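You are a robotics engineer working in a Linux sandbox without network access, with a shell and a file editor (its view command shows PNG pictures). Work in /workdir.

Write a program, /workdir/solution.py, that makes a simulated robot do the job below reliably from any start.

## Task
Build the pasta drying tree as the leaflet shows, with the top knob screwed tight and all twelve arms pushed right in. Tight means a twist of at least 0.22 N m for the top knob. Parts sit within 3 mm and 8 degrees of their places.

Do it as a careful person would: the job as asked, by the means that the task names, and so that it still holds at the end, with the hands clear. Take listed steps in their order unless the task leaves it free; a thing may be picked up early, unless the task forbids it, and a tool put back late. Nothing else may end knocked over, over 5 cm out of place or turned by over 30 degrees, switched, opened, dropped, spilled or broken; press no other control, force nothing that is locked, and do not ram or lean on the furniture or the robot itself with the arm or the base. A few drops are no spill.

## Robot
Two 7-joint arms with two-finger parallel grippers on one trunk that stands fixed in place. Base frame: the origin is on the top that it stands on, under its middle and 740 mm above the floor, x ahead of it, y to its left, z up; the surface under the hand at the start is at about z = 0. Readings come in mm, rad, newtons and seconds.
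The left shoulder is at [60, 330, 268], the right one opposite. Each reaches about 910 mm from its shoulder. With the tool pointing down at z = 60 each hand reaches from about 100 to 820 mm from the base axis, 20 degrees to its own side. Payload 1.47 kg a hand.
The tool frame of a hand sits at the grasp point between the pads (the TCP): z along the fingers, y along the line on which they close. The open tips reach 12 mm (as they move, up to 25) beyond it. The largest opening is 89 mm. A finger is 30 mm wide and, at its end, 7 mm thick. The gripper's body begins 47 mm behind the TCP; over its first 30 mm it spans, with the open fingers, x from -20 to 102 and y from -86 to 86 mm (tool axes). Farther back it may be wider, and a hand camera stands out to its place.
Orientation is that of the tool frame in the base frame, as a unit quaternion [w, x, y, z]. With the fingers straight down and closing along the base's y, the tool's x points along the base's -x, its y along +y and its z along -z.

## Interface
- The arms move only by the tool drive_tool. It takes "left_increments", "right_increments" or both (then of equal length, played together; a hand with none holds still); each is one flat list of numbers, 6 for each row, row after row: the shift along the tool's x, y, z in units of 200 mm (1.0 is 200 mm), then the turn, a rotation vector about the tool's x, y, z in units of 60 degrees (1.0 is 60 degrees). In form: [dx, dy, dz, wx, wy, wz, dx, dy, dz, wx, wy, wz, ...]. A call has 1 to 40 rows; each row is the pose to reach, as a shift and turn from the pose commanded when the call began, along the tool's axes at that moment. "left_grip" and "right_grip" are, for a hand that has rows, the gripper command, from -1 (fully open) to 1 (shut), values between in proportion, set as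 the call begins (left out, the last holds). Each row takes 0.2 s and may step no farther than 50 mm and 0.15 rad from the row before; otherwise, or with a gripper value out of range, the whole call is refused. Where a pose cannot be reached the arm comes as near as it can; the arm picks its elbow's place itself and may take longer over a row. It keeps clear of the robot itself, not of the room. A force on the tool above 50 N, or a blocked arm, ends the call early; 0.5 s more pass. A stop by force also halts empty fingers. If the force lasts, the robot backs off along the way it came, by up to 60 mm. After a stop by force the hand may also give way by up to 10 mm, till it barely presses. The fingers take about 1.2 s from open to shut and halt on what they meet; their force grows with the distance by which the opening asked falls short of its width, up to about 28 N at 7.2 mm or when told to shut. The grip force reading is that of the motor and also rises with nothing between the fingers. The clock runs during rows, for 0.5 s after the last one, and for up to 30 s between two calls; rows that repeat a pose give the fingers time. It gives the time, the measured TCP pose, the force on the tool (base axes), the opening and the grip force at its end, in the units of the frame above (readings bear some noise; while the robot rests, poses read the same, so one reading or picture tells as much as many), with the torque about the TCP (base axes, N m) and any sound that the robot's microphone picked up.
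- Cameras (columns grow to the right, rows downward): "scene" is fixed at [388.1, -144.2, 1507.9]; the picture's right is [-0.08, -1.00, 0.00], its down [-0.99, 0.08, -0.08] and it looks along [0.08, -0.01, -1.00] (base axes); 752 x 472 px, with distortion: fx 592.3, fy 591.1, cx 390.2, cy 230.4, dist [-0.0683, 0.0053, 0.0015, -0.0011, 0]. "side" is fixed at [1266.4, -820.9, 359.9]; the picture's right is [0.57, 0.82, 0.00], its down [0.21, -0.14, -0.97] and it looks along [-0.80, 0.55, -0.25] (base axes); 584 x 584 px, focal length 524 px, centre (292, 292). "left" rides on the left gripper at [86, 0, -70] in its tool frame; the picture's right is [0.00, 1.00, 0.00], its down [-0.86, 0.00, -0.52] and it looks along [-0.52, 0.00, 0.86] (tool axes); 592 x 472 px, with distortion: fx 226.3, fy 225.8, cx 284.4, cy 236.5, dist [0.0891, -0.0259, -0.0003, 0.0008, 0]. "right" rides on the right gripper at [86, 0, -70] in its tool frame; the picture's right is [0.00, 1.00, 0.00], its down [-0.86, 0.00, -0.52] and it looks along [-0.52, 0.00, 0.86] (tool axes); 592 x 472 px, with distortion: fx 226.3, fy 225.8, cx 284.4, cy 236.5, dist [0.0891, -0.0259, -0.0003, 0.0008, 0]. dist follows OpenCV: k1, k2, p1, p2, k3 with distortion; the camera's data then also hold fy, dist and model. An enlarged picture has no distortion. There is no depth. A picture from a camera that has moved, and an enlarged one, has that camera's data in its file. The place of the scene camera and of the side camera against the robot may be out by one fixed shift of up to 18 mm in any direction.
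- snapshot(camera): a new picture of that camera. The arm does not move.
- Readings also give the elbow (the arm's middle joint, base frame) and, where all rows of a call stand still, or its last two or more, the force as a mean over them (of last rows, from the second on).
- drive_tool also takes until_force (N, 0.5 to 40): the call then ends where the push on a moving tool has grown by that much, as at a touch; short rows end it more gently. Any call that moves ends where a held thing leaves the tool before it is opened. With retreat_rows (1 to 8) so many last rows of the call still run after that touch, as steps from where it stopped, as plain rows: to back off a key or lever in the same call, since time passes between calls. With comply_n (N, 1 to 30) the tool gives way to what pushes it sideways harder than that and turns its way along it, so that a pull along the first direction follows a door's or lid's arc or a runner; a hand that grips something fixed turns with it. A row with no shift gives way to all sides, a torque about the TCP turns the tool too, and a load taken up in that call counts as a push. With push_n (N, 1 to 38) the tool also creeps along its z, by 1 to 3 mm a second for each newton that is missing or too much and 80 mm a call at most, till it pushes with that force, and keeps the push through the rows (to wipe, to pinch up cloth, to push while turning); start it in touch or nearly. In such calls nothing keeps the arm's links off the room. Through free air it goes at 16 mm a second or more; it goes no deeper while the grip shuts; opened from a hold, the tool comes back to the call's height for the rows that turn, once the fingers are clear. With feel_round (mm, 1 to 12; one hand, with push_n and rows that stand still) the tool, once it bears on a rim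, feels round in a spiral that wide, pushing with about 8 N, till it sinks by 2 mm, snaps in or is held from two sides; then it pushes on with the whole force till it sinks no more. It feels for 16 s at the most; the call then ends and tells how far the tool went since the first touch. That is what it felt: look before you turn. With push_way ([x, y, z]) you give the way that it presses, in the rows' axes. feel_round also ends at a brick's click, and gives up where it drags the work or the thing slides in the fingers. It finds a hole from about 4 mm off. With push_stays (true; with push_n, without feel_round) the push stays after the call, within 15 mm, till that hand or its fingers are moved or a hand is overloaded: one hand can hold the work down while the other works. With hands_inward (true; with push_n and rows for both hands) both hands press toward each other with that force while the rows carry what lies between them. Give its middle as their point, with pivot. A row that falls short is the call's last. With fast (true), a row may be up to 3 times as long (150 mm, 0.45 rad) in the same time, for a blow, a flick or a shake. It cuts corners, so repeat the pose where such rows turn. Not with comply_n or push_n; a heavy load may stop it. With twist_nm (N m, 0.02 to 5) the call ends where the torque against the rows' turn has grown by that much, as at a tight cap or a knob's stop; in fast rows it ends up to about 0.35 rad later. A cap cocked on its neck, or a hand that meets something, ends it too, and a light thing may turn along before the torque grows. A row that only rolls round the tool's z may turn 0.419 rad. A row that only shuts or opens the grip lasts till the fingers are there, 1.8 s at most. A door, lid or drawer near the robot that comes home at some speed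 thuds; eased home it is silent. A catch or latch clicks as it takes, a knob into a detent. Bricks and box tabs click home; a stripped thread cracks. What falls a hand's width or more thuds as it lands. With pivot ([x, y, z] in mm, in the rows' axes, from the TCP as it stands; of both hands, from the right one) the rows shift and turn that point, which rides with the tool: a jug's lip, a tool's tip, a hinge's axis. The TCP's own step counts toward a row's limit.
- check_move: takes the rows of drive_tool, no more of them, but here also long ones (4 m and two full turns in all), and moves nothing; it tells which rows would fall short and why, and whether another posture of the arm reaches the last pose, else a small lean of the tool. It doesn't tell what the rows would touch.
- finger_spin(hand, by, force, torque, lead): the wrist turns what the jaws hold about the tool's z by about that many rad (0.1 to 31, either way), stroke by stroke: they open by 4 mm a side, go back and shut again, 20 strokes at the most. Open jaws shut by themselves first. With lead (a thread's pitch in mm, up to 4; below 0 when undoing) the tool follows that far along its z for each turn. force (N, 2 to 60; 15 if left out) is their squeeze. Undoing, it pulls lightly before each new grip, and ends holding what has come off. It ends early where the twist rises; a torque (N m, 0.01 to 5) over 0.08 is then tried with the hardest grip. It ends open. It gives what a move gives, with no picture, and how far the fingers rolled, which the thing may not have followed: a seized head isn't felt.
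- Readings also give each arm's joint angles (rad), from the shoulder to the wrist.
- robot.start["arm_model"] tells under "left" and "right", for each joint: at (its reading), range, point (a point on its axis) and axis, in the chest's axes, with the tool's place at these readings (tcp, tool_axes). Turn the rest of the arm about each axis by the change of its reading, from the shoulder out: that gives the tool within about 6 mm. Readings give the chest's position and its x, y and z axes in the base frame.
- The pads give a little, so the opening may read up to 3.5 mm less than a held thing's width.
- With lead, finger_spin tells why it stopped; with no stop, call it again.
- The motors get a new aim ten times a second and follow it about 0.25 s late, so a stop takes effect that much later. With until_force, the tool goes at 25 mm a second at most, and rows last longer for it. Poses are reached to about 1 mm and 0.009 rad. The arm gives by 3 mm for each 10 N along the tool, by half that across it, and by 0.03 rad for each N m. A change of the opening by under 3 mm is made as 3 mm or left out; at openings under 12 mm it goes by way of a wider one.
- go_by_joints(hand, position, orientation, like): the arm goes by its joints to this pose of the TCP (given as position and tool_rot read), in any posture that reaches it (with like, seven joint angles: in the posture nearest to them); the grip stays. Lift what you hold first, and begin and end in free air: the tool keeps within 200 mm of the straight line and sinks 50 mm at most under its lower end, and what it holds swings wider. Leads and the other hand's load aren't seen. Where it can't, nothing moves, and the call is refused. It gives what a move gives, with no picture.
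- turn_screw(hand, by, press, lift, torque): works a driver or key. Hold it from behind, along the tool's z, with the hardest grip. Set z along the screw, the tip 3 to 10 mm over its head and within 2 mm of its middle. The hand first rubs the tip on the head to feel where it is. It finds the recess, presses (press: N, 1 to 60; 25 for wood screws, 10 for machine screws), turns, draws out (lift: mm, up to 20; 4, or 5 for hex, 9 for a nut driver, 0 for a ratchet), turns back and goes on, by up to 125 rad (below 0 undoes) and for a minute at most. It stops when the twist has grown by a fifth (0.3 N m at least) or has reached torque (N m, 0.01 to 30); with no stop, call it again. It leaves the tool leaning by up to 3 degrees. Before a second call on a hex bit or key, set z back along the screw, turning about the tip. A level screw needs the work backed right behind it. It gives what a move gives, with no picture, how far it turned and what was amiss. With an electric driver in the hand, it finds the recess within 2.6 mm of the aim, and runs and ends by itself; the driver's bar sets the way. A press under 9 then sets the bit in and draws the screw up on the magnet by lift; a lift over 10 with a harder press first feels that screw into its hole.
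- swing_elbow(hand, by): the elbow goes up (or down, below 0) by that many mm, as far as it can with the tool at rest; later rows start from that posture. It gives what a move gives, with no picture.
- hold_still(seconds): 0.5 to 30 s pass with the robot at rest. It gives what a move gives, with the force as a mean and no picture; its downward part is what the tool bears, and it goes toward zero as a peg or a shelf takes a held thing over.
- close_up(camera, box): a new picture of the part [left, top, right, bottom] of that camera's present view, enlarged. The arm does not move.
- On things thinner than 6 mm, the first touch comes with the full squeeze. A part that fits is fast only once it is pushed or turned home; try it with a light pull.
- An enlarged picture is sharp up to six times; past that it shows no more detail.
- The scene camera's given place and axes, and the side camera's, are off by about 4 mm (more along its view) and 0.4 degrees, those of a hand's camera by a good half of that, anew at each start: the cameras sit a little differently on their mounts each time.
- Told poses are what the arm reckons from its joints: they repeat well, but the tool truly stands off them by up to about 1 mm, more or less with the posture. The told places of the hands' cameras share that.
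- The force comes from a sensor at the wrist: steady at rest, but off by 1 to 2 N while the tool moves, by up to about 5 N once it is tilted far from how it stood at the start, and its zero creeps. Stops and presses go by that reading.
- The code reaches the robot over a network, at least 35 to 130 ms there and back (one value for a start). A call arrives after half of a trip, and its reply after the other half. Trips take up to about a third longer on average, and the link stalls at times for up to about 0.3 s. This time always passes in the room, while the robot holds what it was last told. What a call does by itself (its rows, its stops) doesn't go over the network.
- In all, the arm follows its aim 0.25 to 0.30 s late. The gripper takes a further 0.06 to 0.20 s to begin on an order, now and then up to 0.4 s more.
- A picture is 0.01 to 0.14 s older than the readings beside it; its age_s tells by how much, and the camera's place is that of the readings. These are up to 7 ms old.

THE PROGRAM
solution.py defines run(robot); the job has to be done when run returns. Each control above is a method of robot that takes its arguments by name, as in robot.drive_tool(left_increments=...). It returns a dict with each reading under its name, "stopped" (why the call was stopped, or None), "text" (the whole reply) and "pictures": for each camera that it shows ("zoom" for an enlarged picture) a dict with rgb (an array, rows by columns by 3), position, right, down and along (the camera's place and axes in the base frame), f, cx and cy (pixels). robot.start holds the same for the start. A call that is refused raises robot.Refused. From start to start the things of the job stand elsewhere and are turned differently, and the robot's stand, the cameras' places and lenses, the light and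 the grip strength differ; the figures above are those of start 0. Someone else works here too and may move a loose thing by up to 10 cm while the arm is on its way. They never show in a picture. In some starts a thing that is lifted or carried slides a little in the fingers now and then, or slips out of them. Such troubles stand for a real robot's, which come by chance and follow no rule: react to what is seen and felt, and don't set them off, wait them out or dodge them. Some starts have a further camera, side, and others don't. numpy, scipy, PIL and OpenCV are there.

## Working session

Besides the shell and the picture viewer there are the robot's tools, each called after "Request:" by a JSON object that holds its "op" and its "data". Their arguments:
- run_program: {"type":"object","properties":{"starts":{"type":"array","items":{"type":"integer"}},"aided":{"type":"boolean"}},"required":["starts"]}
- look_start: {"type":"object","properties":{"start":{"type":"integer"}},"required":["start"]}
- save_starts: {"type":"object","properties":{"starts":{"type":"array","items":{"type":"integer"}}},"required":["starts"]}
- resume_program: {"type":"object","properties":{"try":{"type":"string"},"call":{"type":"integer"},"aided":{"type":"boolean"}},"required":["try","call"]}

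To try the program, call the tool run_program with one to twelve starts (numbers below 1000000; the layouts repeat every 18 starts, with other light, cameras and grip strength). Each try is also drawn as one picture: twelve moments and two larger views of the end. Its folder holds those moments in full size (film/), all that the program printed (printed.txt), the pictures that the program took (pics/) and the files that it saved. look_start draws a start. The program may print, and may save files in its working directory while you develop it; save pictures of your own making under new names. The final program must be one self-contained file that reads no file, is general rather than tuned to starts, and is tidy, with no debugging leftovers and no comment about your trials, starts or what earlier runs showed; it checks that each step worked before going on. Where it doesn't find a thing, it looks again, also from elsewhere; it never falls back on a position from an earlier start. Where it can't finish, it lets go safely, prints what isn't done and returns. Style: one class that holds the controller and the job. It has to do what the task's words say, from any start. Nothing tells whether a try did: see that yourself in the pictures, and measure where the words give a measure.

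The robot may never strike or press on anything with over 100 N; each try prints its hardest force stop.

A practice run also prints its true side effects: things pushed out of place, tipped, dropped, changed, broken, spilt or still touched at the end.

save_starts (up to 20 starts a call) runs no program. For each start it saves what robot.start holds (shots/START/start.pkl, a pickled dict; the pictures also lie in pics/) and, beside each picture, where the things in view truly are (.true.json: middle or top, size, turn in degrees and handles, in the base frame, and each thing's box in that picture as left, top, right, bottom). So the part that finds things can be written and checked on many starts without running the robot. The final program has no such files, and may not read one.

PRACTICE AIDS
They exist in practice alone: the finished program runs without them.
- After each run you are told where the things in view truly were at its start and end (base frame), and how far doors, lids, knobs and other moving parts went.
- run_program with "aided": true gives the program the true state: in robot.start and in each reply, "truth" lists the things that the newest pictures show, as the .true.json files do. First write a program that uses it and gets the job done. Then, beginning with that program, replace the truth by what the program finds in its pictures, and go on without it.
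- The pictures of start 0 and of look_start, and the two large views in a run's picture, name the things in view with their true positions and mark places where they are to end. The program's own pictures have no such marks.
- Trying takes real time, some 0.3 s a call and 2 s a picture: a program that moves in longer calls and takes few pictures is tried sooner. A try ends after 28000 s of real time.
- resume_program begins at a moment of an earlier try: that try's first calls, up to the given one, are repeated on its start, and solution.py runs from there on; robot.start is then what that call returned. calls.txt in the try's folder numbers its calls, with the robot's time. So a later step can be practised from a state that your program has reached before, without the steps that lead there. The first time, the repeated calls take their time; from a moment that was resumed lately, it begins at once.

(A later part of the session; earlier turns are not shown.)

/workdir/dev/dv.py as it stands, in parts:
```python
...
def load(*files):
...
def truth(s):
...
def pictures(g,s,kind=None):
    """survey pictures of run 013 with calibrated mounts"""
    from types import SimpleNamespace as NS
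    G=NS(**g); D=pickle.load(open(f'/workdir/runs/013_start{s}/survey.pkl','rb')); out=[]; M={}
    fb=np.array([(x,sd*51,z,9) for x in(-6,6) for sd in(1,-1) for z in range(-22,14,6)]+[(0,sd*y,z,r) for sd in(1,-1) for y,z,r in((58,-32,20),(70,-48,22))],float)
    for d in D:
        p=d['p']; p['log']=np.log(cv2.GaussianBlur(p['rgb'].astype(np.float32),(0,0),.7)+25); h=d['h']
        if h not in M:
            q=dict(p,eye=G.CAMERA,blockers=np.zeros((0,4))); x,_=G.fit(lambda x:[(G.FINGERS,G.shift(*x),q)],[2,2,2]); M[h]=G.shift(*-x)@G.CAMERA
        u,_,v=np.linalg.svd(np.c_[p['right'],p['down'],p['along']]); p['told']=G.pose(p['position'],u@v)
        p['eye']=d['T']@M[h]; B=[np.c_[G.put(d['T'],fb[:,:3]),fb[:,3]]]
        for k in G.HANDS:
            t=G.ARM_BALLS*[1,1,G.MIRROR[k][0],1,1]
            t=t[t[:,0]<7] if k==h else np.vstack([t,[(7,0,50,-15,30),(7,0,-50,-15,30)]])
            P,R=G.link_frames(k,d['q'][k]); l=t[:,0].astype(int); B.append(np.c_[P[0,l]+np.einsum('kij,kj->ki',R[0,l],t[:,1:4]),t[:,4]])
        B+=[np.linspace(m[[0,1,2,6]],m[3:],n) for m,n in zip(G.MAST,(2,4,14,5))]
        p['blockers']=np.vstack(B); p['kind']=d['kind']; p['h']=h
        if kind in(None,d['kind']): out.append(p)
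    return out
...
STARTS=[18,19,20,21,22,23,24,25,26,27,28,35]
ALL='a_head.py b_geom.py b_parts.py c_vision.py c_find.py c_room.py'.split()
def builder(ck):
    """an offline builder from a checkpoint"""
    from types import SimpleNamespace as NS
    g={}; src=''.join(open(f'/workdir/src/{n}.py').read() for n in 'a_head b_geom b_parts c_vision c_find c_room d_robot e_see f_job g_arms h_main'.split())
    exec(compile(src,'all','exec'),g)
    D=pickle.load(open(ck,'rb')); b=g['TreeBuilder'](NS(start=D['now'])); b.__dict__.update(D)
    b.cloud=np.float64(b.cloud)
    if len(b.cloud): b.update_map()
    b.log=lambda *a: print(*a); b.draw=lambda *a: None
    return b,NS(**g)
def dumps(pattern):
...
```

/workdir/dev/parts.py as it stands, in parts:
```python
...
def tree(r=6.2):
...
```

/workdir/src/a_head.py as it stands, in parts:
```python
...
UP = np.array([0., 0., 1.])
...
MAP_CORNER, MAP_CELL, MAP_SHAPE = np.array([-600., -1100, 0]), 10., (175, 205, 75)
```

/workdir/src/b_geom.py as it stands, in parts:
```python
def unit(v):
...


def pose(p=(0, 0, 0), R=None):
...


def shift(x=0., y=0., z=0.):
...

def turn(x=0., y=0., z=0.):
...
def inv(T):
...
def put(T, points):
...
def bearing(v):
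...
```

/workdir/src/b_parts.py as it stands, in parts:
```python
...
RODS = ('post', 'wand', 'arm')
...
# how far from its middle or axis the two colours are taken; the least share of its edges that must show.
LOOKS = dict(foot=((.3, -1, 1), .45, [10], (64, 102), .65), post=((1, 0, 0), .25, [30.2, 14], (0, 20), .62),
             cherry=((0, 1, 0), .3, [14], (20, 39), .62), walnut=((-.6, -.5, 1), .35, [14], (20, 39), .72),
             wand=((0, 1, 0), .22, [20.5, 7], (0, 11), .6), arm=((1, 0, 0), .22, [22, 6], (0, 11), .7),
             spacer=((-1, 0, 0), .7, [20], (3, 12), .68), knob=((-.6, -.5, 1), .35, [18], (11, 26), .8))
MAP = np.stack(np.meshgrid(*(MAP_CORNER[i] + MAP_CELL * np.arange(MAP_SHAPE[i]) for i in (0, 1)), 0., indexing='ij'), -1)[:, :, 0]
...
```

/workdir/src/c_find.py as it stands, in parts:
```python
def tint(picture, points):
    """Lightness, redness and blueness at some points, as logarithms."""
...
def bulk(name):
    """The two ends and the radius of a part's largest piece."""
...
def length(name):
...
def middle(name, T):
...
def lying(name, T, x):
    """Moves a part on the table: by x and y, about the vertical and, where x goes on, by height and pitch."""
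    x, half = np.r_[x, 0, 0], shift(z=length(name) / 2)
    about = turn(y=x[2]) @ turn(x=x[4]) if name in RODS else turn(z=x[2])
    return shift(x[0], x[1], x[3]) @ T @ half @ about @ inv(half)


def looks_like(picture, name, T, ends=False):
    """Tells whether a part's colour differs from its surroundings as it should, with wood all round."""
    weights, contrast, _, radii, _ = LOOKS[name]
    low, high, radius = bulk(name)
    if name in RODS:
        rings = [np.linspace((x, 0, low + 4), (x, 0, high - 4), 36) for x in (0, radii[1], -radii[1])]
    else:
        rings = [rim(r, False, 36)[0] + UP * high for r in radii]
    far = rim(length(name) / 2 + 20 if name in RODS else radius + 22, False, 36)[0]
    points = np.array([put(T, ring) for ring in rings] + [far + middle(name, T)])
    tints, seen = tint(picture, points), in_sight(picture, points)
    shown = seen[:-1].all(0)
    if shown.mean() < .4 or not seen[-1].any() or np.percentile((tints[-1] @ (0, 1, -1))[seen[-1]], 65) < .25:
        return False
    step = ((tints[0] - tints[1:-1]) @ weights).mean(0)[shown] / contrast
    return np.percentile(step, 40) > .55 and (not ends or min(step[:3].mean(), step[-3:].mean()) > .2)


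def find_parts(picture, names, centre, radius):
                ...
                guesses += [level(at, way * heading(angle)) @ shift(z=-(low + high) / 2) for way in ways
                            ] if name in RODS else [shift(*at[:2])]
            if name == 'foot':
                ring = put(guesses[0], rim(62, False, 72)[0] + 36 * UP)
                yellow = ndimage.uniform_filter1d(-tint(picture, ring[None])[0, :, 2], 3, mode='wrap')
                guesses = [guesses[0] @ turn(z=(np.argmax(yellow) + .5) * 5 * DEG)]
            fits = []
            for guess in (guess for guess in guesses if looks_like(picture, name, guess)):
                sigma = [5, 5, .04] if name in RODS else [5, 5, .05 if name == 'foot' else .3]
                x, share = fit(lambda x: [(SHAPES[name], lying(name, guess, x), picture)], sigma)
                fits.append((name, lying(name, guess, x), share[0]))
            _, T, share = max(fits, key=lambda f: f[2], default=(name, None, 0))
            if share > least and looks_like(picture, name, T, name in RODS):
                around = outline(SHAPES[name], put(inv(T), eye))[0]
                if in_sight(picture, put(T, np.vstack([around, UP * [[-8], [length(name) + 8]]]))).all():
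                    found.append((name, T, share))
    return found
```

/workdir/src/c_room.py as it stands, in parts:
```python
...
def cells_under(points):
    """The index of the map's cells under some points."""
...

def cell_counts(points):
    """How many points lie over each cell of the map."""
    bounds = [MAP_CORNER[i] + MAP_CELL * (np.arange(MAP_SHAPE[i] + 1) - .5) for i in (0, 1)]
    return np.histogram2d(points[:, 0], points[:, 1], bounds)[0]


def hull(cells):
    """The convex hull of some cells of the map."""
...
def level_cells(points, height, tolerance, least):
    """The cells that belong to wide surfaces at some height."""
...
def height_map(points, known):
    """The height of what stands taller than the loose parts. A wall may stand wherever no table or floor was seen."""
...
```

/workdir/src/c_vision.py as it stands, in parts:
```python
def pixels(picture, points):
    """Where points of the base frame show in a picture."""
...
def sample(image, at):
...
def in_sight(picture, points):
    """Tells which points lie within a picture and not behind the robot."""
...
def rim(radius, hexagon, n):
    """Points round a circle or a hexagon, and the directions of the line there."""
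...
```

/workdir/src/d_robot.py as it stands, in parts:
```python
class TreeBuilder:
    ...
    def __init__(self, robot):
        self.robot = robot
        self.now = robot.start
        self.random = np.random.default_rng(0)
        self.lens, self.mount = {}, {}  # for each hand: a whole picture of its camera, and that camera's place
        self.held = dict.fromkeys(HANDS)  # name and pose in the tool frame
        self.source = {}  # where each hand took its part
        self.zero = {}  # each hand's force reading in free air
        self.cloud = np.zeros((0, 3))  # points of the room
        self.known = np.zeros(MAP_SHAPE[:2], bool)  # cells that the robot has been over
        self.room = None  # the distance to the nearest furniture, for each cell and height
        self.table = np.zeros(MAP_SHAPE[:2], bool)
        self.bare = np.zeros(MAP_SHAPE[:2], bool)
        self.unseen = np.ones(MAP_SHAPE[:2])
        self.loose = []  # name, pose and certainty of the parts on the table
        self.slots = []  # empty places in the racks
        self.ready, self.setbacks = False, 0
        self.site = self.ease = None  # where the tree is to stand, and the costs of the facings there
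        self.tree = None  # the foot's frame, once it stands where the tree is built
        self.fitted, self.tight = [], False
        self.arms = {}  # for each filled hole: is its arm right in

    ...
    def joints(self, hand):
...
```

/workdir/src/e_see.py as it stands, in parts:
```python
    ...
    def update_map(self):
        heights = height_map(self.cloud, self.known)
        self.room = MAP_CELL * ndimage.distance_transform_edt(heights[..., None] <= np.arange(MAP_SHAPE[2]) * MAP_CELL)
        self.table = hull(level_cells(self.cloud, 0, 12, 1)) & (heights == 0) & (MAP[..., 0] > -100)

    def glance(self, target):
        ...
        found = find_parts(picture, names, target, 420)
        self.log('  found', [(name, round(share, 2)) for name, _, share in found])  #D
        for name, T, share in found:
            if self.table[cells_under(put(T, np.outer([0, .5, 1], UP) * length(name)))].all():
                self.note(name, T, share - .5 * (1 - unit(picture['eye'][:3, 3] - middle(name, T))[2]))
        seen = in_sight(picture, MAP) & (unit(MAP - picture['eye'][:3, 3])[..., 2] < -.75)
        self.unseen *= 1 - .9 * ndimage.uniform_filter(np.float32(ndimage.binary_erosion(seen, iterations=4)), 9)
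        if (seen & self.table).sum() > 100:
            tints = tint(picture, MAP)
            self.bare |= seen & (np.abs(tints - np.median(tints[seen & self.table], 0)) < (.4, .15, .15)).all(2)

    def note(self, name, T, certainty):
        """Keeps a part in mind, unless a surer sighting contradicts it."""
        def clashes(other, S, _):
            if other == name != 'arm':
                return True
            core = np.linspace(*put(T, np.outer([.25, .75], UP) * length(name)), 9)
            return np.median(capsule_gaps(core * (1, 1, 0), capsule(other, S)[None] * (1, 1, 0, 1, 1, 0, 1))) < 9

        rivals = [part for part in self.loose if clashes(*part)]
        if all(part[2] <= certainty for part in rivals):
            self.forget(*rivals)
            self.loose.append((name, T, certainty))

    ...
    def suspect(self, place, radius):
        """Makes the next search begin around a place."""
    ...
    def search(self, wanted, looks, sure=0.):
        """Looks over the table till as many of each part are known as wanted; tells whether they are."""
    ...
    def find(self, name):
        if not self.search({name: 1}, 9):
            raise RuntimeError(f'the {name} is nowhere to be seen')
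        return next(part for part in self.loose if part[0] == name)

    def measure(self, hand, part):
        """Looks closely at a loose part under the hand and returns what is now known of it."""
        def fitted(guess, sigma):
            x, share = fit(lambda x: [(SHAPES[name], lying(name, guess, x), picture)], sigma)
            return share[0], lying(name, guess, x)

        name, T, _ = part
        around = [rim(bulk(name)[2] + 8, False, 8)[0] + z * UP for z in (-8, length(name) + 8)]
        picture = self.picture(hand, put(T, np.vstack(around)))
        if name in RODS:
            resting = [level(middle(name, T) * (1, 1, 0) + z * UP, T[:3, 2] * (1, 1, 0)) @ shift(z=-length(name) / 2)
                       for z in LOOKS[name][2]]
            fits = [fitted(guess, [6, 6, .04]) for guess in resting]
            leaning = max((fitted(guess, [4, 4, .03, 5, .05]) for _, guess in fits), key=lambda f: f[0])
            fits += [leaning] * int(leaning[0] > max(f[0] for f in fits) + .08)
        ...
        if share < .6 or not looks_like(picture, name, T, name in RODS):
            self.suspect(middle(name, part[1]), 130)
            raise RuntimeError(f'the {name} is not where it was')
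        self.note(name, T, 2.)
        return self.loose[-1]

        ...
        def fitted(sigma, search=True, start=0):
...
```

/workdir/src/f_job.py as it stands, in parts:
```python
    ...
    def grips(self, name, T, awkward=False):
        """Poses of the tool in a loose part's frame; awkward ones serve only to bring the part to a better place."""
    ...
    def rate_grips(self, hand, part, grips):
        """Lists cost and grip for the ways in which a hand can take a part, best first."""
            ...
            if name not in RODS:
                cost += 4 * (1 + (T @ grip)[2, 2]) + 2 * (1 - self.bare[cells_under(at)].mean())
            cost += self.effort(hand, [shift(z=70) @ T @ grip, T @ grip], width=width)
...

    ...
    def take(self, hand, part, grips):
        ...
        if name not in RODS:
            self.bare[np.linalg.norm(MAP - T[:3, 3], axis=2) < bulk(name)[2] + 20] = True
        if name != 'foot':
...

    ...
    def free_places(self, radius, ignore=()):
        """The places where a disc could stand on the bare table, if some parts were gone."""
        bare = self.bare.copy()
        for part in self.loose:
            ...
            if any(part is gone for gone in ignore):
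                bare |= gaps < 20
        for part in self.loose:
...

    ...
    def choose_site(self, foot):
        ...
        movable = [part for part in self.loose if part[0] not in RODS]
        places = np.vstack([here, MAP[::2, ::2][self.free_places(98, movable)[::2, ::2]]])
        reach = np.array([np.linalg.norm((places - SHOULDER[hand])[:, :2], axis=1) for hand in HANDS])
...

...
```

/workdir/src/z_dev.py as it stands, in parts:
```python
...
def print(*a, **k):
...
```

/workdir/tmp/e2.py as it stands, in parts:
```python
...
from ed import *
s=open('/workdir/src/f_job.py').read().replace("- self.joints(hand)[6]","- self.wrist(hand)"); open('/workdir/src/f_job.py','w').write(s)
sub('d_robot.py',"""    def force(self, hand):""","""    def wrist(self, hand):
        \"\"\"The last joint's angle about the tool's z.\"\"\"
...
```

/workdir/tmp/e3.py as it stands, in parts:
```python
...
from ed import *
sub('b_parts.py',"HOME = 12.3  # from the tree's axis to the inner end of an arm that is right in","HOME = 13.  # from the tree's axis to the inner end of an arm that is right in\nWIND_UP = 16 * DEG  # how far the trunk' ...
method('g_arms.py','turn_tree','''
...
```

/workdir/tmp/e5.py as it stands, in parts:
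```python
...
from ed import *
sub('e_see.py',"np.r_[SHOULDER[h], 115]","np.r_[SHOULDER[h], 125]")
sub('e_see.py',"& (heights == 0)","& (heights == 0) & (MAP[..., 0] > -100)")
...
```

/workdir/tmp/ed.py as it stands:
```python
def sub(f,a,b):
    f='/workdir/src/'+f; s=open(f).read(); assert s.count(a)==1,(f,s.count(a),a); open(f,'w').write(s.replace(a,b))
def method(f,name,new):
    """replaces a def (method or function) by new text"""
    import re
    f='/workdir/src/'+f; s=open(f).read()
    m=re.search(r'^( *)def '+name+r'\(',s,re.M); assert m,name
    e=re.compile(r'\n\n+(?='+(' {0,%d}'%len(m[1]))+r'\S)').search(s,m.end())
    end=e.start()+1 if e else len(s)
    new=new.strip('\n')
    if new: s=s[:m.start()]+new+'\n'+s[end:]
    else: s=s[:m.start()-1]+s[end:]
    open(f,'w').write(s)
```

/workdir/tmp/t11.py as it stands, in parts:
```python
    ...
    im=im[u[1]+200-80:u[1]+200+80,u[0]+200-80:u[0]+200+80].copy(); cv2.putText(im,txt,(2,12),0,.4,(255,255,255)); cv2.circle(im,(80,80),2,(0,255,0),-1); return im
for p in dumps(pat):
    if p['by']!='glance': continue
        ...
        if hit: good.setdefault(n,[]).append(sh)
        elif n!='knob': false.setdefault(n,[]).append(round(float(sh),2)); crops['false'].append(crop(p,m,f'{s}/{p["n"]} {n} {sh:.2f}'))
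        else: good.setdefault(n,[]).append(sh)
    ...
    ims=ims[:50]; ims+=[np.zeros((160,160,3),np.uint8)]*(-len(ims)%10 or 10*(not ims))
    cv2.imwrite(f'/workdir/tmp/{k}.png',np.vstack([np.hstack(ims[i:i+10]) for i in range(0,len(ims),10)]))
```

```bash
cd /workdir; cat > tmp/e6.py <<'E'
import sys; sys.path.insert(0,'/workdir/tmp')
from ed import *
sub('c_find.py','''"""Moves a part on the table: by x and y, about the vertical''','''"""Moves a part on the table: across and along, about the vertical''')
sub('c_find.py',"return shift(x[0], x[1], x[3]) @ T","return shift(*(x[0] * T[:3, 0] + x[1] * np.cross(T[:3, 0], UP) + x[3] * UP)) @ T")
sub('c_find.py',"sigma = [5, 5, .04] if name in RODS","sigma = [2.2, 7, .04] if name in RODS")
sub('c_find.py',"""        rings = [np.linspace((x, 0, low + 4), (x, 0, high - 4), 36) for x in (0, radii[1], -radii[1])]""",
"""        high = length(name) if name == 'wand' else high
        rings = [np.linspace((x, 0, low + 4), (x, 0, high - 4), 36) for x in (0, radii[1], -radii[1])]""")
sub('b_parts.py',"(0, 20), .62)","(0, 20), .68)")
sub('b_parts.py',"(0, 11), .7)","(0, 11), .74)")
sub('b_parts.py',"(3, 12), .68)","(3, 12), .73)")
sub('e_see.py',"""            fits = [fitted(guess, [6, 6, .04]) for guess in resting]
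""","""            resting += [guess @ shift(z=sum(bulk(name)[:2])) @ turn(y=np.pi) for guess in resting if name != 'arm']
            fits = [fitted(guess, [6, 6, .04]) for guess in resting]
""")
sub('e_see.py',"""            self.suspect(middle(name, part[1]), 130)
""","""            self.suspect(middle(name, part[1]), 130)
            self.phantoms.append((name, middle(name, part[1])))
""")
sub('e_see.py',"""        rivals = [part for part in self.loose if clashes(*part)]
""","""        certainty -= .3 * any(name == other and np.linalg.norm(at - middle(name, T)) < 15 for other, at in self.phantoms)
        rivals = [part for part in self.loose if clashes(*part)]
""")
sub('e_see.py',"""        if not self.search({name: 1}, 9):""","""        if not (self.search({name: 1}, 5, .55) or self.search({name: 1}, 4)):""")
sub('d_robot.py',"""        self.slots = []""","""        self.phantoms = []  # name and place of sightings that a closer look did not bear out
        self.slots = []""")
E
python3 tmp/e6.py; sed -i 's/^for p in dumps(pat):/for p in dumps(pat):\n    if "start36" in p["file"] and p["n"]>460: continue/' tmp/t11.py; sed -i "s/elif n!='knob': false/elif n=='arm' and sh>.88: good.setdefault(n,[]).append(sh)\n        elif n!='knob': false/" tmp/t11.py; time python3 tmp/t11.py
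```

```text
foot good 13 [0.86 0.91 0.98] miss 0 false None
post good 10 [0.76 0.79 0.83] miss 0 false None
cherry good 18 [0.69 0.71 0.81] miss 0 false None
walnut good 17 [0.78 0.81 0.93] miss 0 false None
wand good 16 [0.72 0.73 0.82] miss 1 false [0.6]
arm good 193 [0.74 0.84 0.93] miss 2 false [0.74, 0.84, 0.74, 0.77, 0.82, 0.75, 0.75, 0.83, 0.81, 0.79, 0.87, 0.79, 0.85, 0.83, 0.88, 0.79]
spacer good 15 [0.8  0.81 0.86] miss 0 false None
knob good 23 [0.89 0.92 1.  ] miss 0 false None
real	2m59.594s
user	3m47.991s
sys	0m7.275s
```

View /workdir/tmp/false.png

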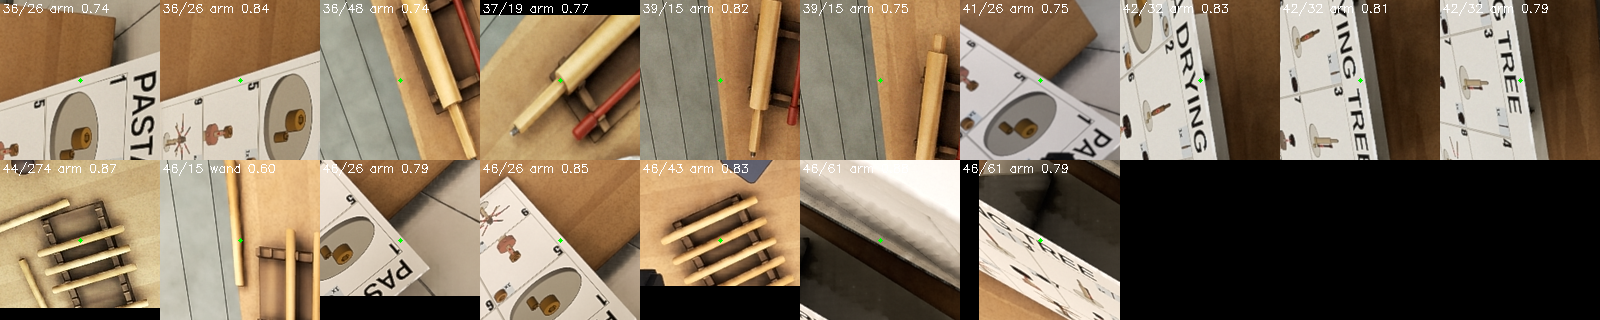

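```bash
cd /workdir; cat > tmp/e7.py <<'E'
import sys; sys.path.insert(0,'/workdir/tmp')
from ed import *
sub('b_parts.py',"(0, 11), .6)","(0, 11), .65)")
sub('c_find.py',"""    step = ((tints[0]""","""    if name in RODS and np.median((tints[0] @ (0, 1, -1))[shown]) < .25:
        return False
    step = ((tints[0]""")
sub('c_room.py',"""def cell_counts(points):""",'''def plain_cells(picture, table):
    """The cells of the map in which a picture shows the table's own colour and no sharp edge."""
    tints = np.array([tint(picture, MAP + (x, y, 0)) for x in (-6, -2, 2, 6) for y in (-6, -2, 2, 6)])
    usual = np.abs(tints.mean(0) - np.median(tints[0][table], 0)) < (.45, .15, .15)
    return usual.all(2) & (np.ptp(tints[..., 0], axis=0) < .22)


def cell_counts(points):''')
sub('e_see.py',"""            tints = tint(picture, MAP)
            self.bare |= seen & (np.abs(tints - np.median(tints[seen & self.table], 0)) < (.4, .15, .15)).all(2)
""","""            self.bare = np.where(seen, (self.bare + np.where(plain_cells(picture, seen & self.table), 1, -1)).clip(-2, 2), self.bare)
""")
sub('d_robot.py',"self.bare = np.zeros(MAP_SHAPE[:2], bool)","self.bare = np.zeros(MAP_SHAPE[:2], int)  # above 0 where most pictures showed nothing but table")
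sub('f_job.py',"2 * (1 - self.bare[cells_under(at)].mean())","2 * (self.bare[cells_under(at)] <= 0).mean()")
sub('f_job.py',"bulk(name)[2] + 20] = True","bulk(name)[2] + 20] = 2")
sub('f_job.py',"bare = self.bare.copy()","bare = self.bare > 0")
E
python3 tmp/e7.py; cat > tmp/t13.py <<'E'
import sys,os; sys.path.insert(0,'/workdir/dev')
from dv import *
from types import SimpleNamespace as NS
from scipy import ndimage
G=NS(**load(*ALL)); ims=[]
for s in (36,37,39,40,41,42,43,44,46):
    D=pickle.load(open(sorted(glob.glob(f'/workdir/runs/017_start{s}/ck*'))[-1],'rb')); cloud=np.float64(D['cloud'])
    known=np.zeros(G.MAP_SHAPE[:2],bool); known[:170,:180]=D['known']; H=G.height_map(cloud,known); table=G.hull(G.level_cells(cloud,0,12,1))&(H==0)&(G.MAP[...,0]>-100)
    bare=np.zeros(table.shape,int); col=np.zeros(table.shape+(3,),np.uint8); k=0
    for p in dumps(f'017_start{s}/pic0*.pkl'):
        if p['by']!='glance' or k>6: continue
        k+=1
        seen=G.in_sight(p,G.MAP)&(G.unit(G.MAP-p['eye'][:3,3])[...,2]<-.75)
        if (seen&table).sum()>100: bare=np.where(seen,(bare+np.where(G.plain_cells(p,seen&table),1,-1)).clip(-2,2),bare)
        col[seen]=G.sample(p['rgb'],G.pixels(p,G.MAP))[seen][:,::-1]
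    b=ndimage.median_filter(bare>0,3)&table
    im=col.copy(); im[~b]=im[~b]*.6+(90,0,0); ims.append(cv2.resize(im[45:165,30:170][::-1,::-1],None,fx=3,fy=3,interpolation=0))
cv2.imwrite('/workdir/tmp/r.png',np.vstack([np.hstack(ims[i:i+3]) for i in (0,3,6)]))
E
python3 tmp/t13.py
```

```text
(no output)
```

View /workdir/tmp/r.png

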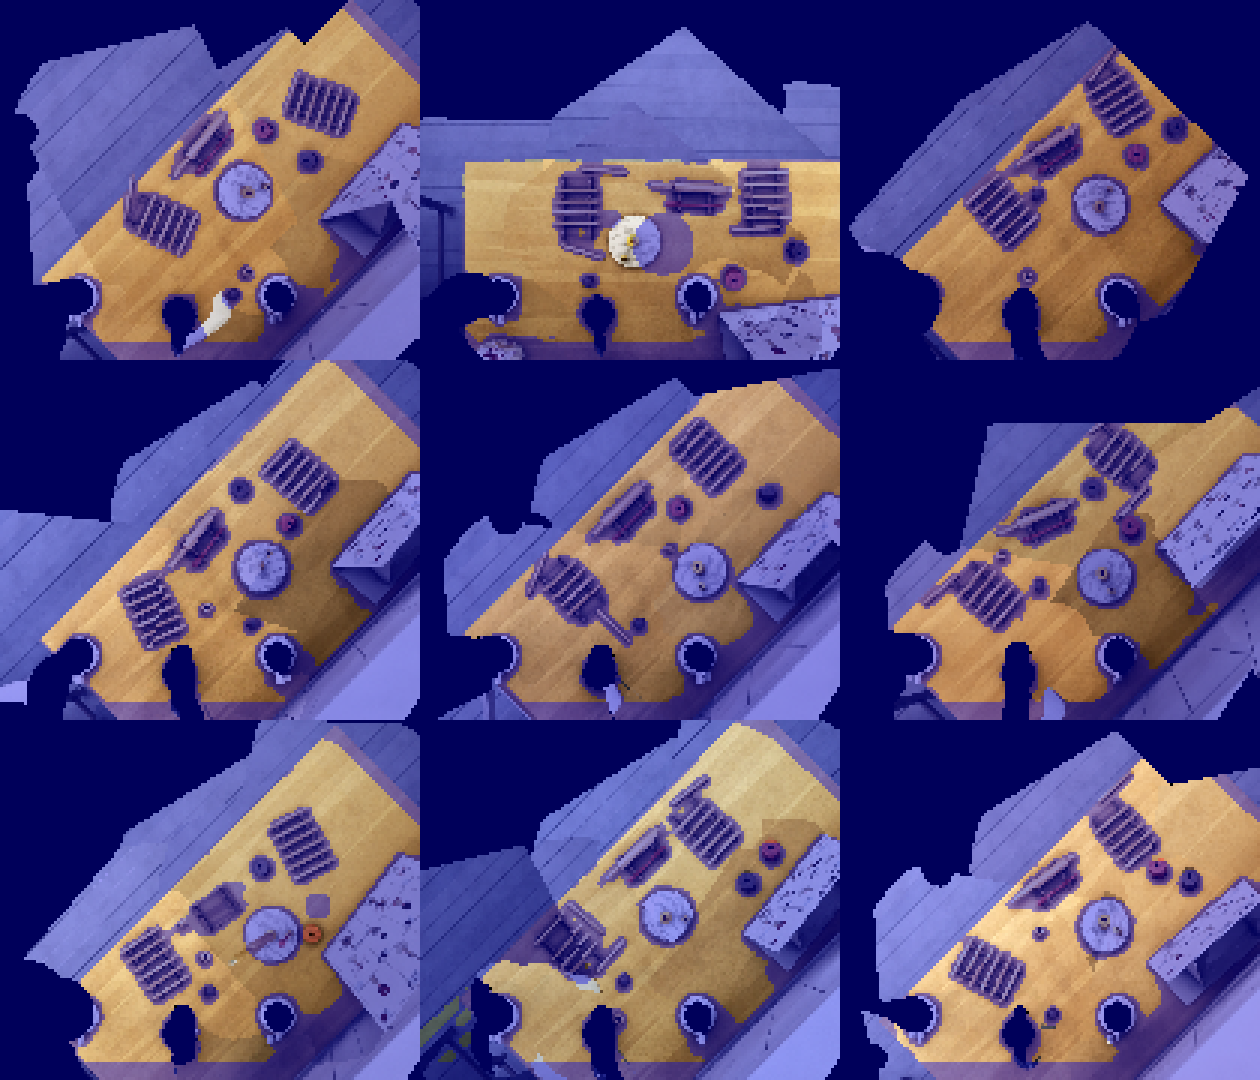

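```bash
cd /workdir; python3 - <<'E'
import sys; sys.path.insert(0,'/workdir/tmp')
from ed import *
sub('f_job.py',"bare |= gaps < 20","bare |= gaps < 28")
sub('f_job.py',"self.free_places(98, movable)","self.free_places(92, movable)")
s=open('/workdir/dev/dv.py').read()
s=s.replace("    b.cloud=np.float64(b.cloud)\n","    b.cloud=np.float64(b.cloud)\n    for k in ('known','bare','unseen'):\n        a=getattr(b,k); a=a*2 if k=='bare' and a.dtype==bool else a; setattr(b,k,np.pad(a,[(0,n-m) for n,m in zip(g['MAP_SHAPE'],a.shape)]))\n")
open('/workdir/dev/dv.py','w').write(s)
E
cat > tmp/t14.py <<'E'
import sys,os; sys.path.insert(0,'/workdir/dev')
from dv import *
b,G=builder('/workdir/runs/017_start40/ck0259.pkl'); b.loose=[]
print(b.tree[:3,3],b.joints('left'),b.joints('right'))
for s in range(18):
    try: T=truth(s)
    except: continue
    print(s,[(t['name'][:6],np.round(t['centre'][:2]).tolist()) for t in T if np.hypot(*t['centre'][:2])<230 and 'arm' not in t['name']])
for name,xy in (('knob',(119,27)),('spacer',(123,-28)),('spacer',(48,-64)),('knob',(62,-171)),('knob',(90,0)),('knob',(70,70))):
    part=(name,G.shift(*xy),1)
    for aw in (False,True):
        for h in G.HANDS:
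            t=time.time(); R=b.rate_grips(h,part,b.grips(name,part[1],aw))
            print(name,xy,aw,h,len(R),[(round(c,1),round(np.degrees(G.bearing(g[:3,0]))),round(np.degrees(np.arccos(-g[2,2])))) for c,g in R[:4]],round(time.time()-t,1))
E
python3 tmp/t14.py
```

```text
[ 348.59 -278.73    0.  ] [-0.34 -0.14  0.45  1.41  0.06  1.85  2.21] [-0.52 -0.71  0.44  2.18  0.29  1.62  1.81]
0 []
1 []
2 [('marble', [11.0, -164.0]), ('beech ', [-118.0, -41.0])]
3 [('beech ', [125.0, -25.0])]
4 [('beech ', [211.0, -90.0])]
5 []
6 []
7 []
8 [('beech ', [47.0, -62.0])]
9 [('marble', [57.0, -164.0]), ('beech ', [194.0, 60.0]), ('cherry', [204.0, -85.0])]
10 []
11 []
12 []
13 [('beech ', [149.0, 29.0])]
14 []
15 []
16 [('beech ', [66.0, -93.0])]
17 [('beech ', [99.0, 2.0])]
knob (119, 27) False left 0 [] 0.1
knob (119, 27) False right 0 [] 0.0
knob (119, 27) True left 0 [] 0.1
knob (119, 27) True right 0 [] 0.1
spacer (123, -28) False left 0 [] 0.0
spacer (123, -28) False right 0 [] 0.0
spacer (123, -28) True left 0 [] 0.1
spacer (123, -28) True right 0 [] 0.1
spacer (48, -64) False left 0 [] 0.0
spacer (48, -64) False right 0 [] 0.0
spacer (48, -64) True left 0 [] 0.1
spacer (48, -64) True right 0 [] 0.1
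knob (62, -171) False left 9 [(np.float64(1.5), 30, 0), (np.float64(1.6), -30, 0), (np.float64(1.9), 60, 0), (np.float64(2.4), 0, 0)] 0.0/workdir/tmp/t14.py:14: RuntimeWarning: invalid value encountered in arccos
  print(name,xy,aw,h,len(R),[(round(c,1),round(np.degrees(G.bearing(g[:3,0]))),round(np.degrees(np.arccos(-g[2,2])))) for c,g in R[:4]],round(time.time()-t,1))
Traceback (most recent call last):
  File "/workdir/tmp/t14.py", line 14, in <module>
    print(name,xy,aw,h,len(R),[(round(c,1),round(np.degrees(G.bearing(g[:3,0]))),round(np.degrees(np.arccos(-g[2,2])))) for c,g in R[:4]],round(time.time()-t,1))
                                                                                 ~~~~~^^^^^^^^^^^^^^^^^^^^^^^^^^^^^^^^
ValueError: cannot convert float NaN to integer
```

```bash
cd /workdir; sed -i 's/(MAP\[..., 0\] > -100)/(MAP[..., 0] > -250)/' src/e_see.py; cat > tmp/t15.py <<'E'
import sys,os; sys.path.insert(0,'/workdir/dev')
from dv import *
from types import SimpleNamespace as NS
G=NS(**load(*ALL)); ims=[]
for s in range(18):
    st=pickle.load(open(f'/workdir/shots/{s}/start.pkl','rb'))
    for cam,p in st['pictures'].items():
        if (cam=='side' and len(ims)<40) or (cam=='scene' and s in (2,8,17,9)):
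            p=dict(p,eye=G.pose(p['position'],np.c_[p['right'],p['down'],p['along']]))
            u=G.pixels(p,np.array([0,0,70.])); d=np.linalg.norm(p['eye'][:3,3]); r=int(p['f']*190/d)
            if not(0<u[0]<p['rgb'].shape[1] and 0<u[1]<p['rgb'].shape[0]): continue
            im=cv2.getRectSubPix(p['rgb'][...,::-1].copy(),(2*r,2*r),tuple(u)); im=cv2.resize(im,(380,380),interpolation=cv2.INTER_CUBIC)
            cv2.putText(im,f'{s} {cam} {np.degrees(G.bearing(p["eye"][:3,3])):.0f}',(2,14),0,.5,(0,255,255)); ims.append(im)
ims=ims[:12]; ims+=[ims[0]*0]*(-len(ims)%4)
cv2.imwrite('/workdir/tmp/r.png',np.vstack([np.hstack(ims[i:i+4]) for i in range(0,len(ims),4)]))
E
python3 tmp/t15.py
```

```text
(no output)
```

View /workdir/tmp/r.png

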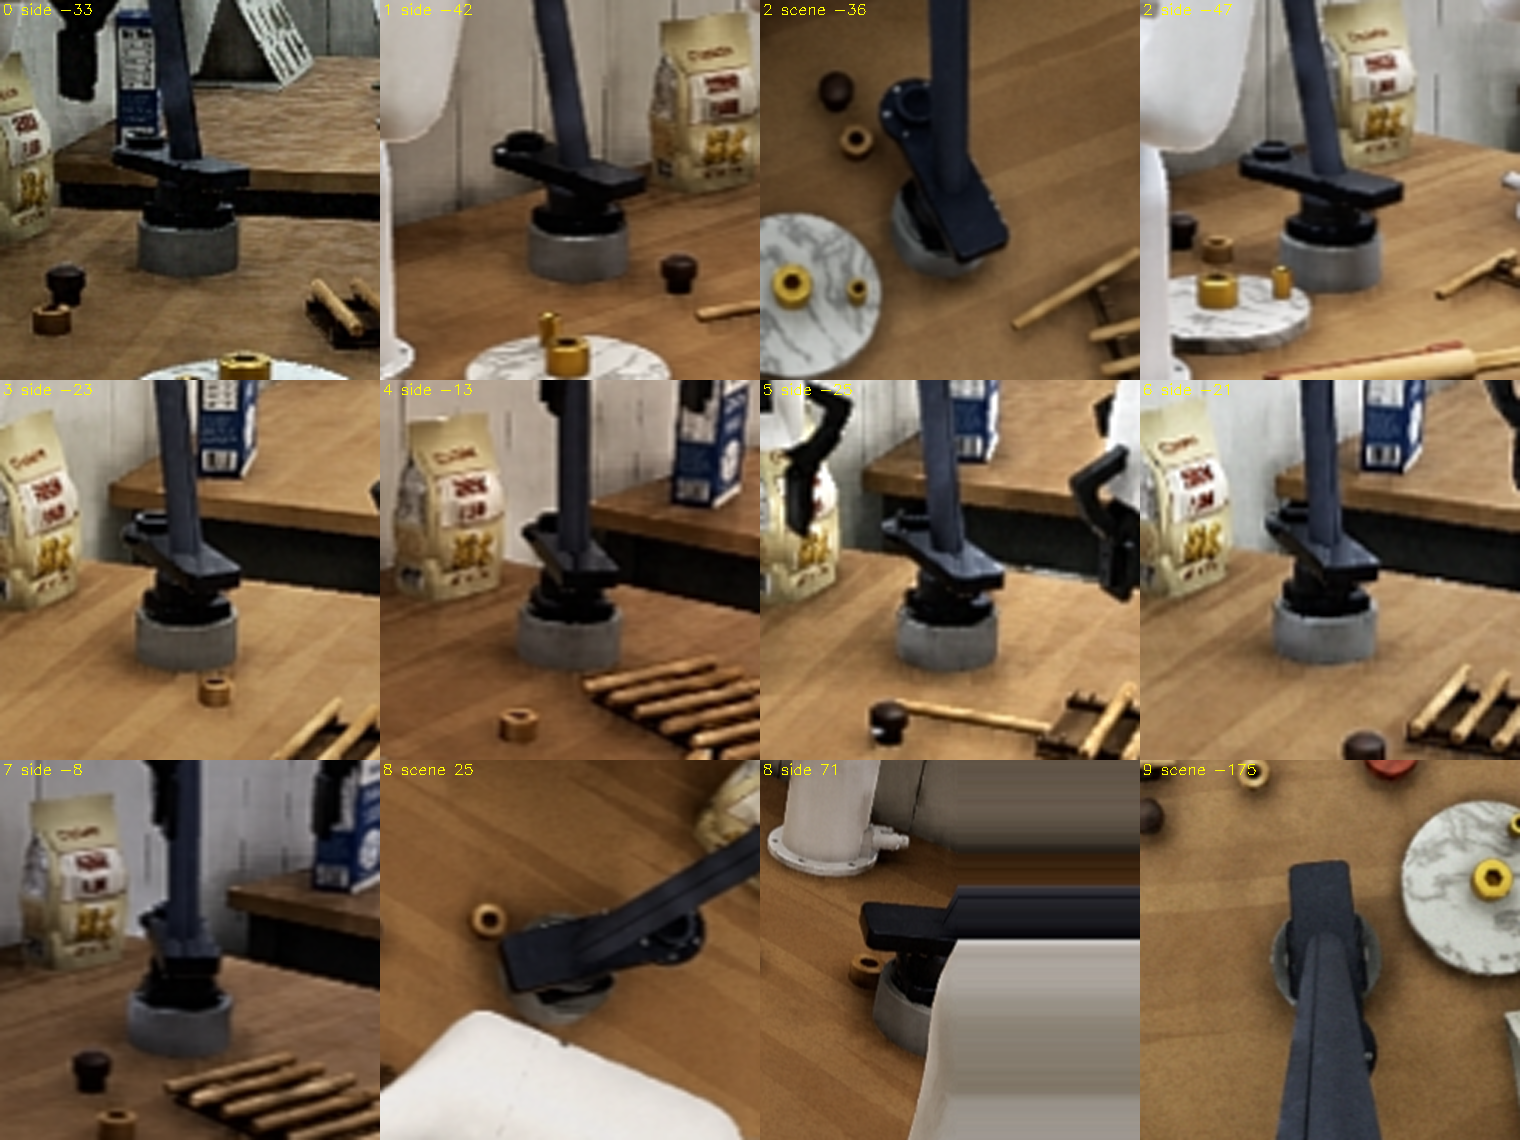

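```bash
cd /workdir; cat > tmp/t16.py <<'E'
import sys,os; sys.path.insert(0,'/workdir/dev')
from dv import *
from types import SimpleNamespace as NS
G=NS(**load(*ALL)); ims=[]
def ring(c,r): P=G.rim(r,False,24)[0]+c; return [(a,b) for a,b in zip(P,np.roll(P,1,0))]
def box(x0,x1,w,z): P=np.array([(x0,-w,z),(x1,-w,z),(x1,w,z),(x0,w,z)],float); return [(a,b) for a,b in zip(P,np.roll(P,1,0))]
L=ring((0,0,0),50)+ring((0,0,42),50)+box(-75,74,27,98)+box(-75,74,27,80)+ring((-78,-10,98),36)
L+=[(np.array([-25,y,100.]),np.array([-125,y,600.])) for y in (-18,18)]
P=[p for p in dumps('017_start[34]*/pic0*.pkl') if p['by'] in('glance','measure')]
def ok(p):
    u=G.pixels(p,np.array([[0,0,90.],[70,0,90],[-70,0,90]])); return (u>20).all() and (u<np.array(p['rgb'].shape[1::-1])-20).all() and G.put(G.inv(p['eye']),(0,0,90))[2]>50
P=sorted([p for p in P if ok(p)],key=lambda p:np.linalg.norm(p['eye'][:3,3]))[:30:4]
for s in (0,2,4,7):
    p=pickle.load(open(f'/workdir/shots/{s}/start.pkl','rb'))['pictures']['side']; P.append(dict(p,eye=G.pose(p['position'],np.c_[p['right'],p['down'],p['along']])))
for p in P:
    u=G.pixels(p,np.array([0,0,70.])); d=np.linalg.norm(p['eye'][:3,3]); r=int(p['f']*170/d)
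    im=cv2.resize(cv2.getRectSubPix(p['rgb'][...,::-1].copy(),(2*r,2*r),tuple(u)),(380,380),interpolation=cv2.INTER_CUBIC)
    im=np.uint8(255*(im/255)**.6)
    for a,b in L:
        q=(G.pixels(p,np.array([a,b]))-u)*190/r+189.5; cv2.line(im,tuple(q[0].astype(int).tolist()),tuple(q[1].astype(int).tolist()),(0,255,0),1)
    ims.append(im)
ims=ims[:12]; ims+=[ims[0]*0]*(-len(ims)%4)
cv2.imwrite('/workdir/tmp/r.png',np.vstack([np.hstack(ims[i:i+4]) for i in range(0,len(ims),4)]))
E
python3 tmp/t16.py
```

```text
(no output)
```

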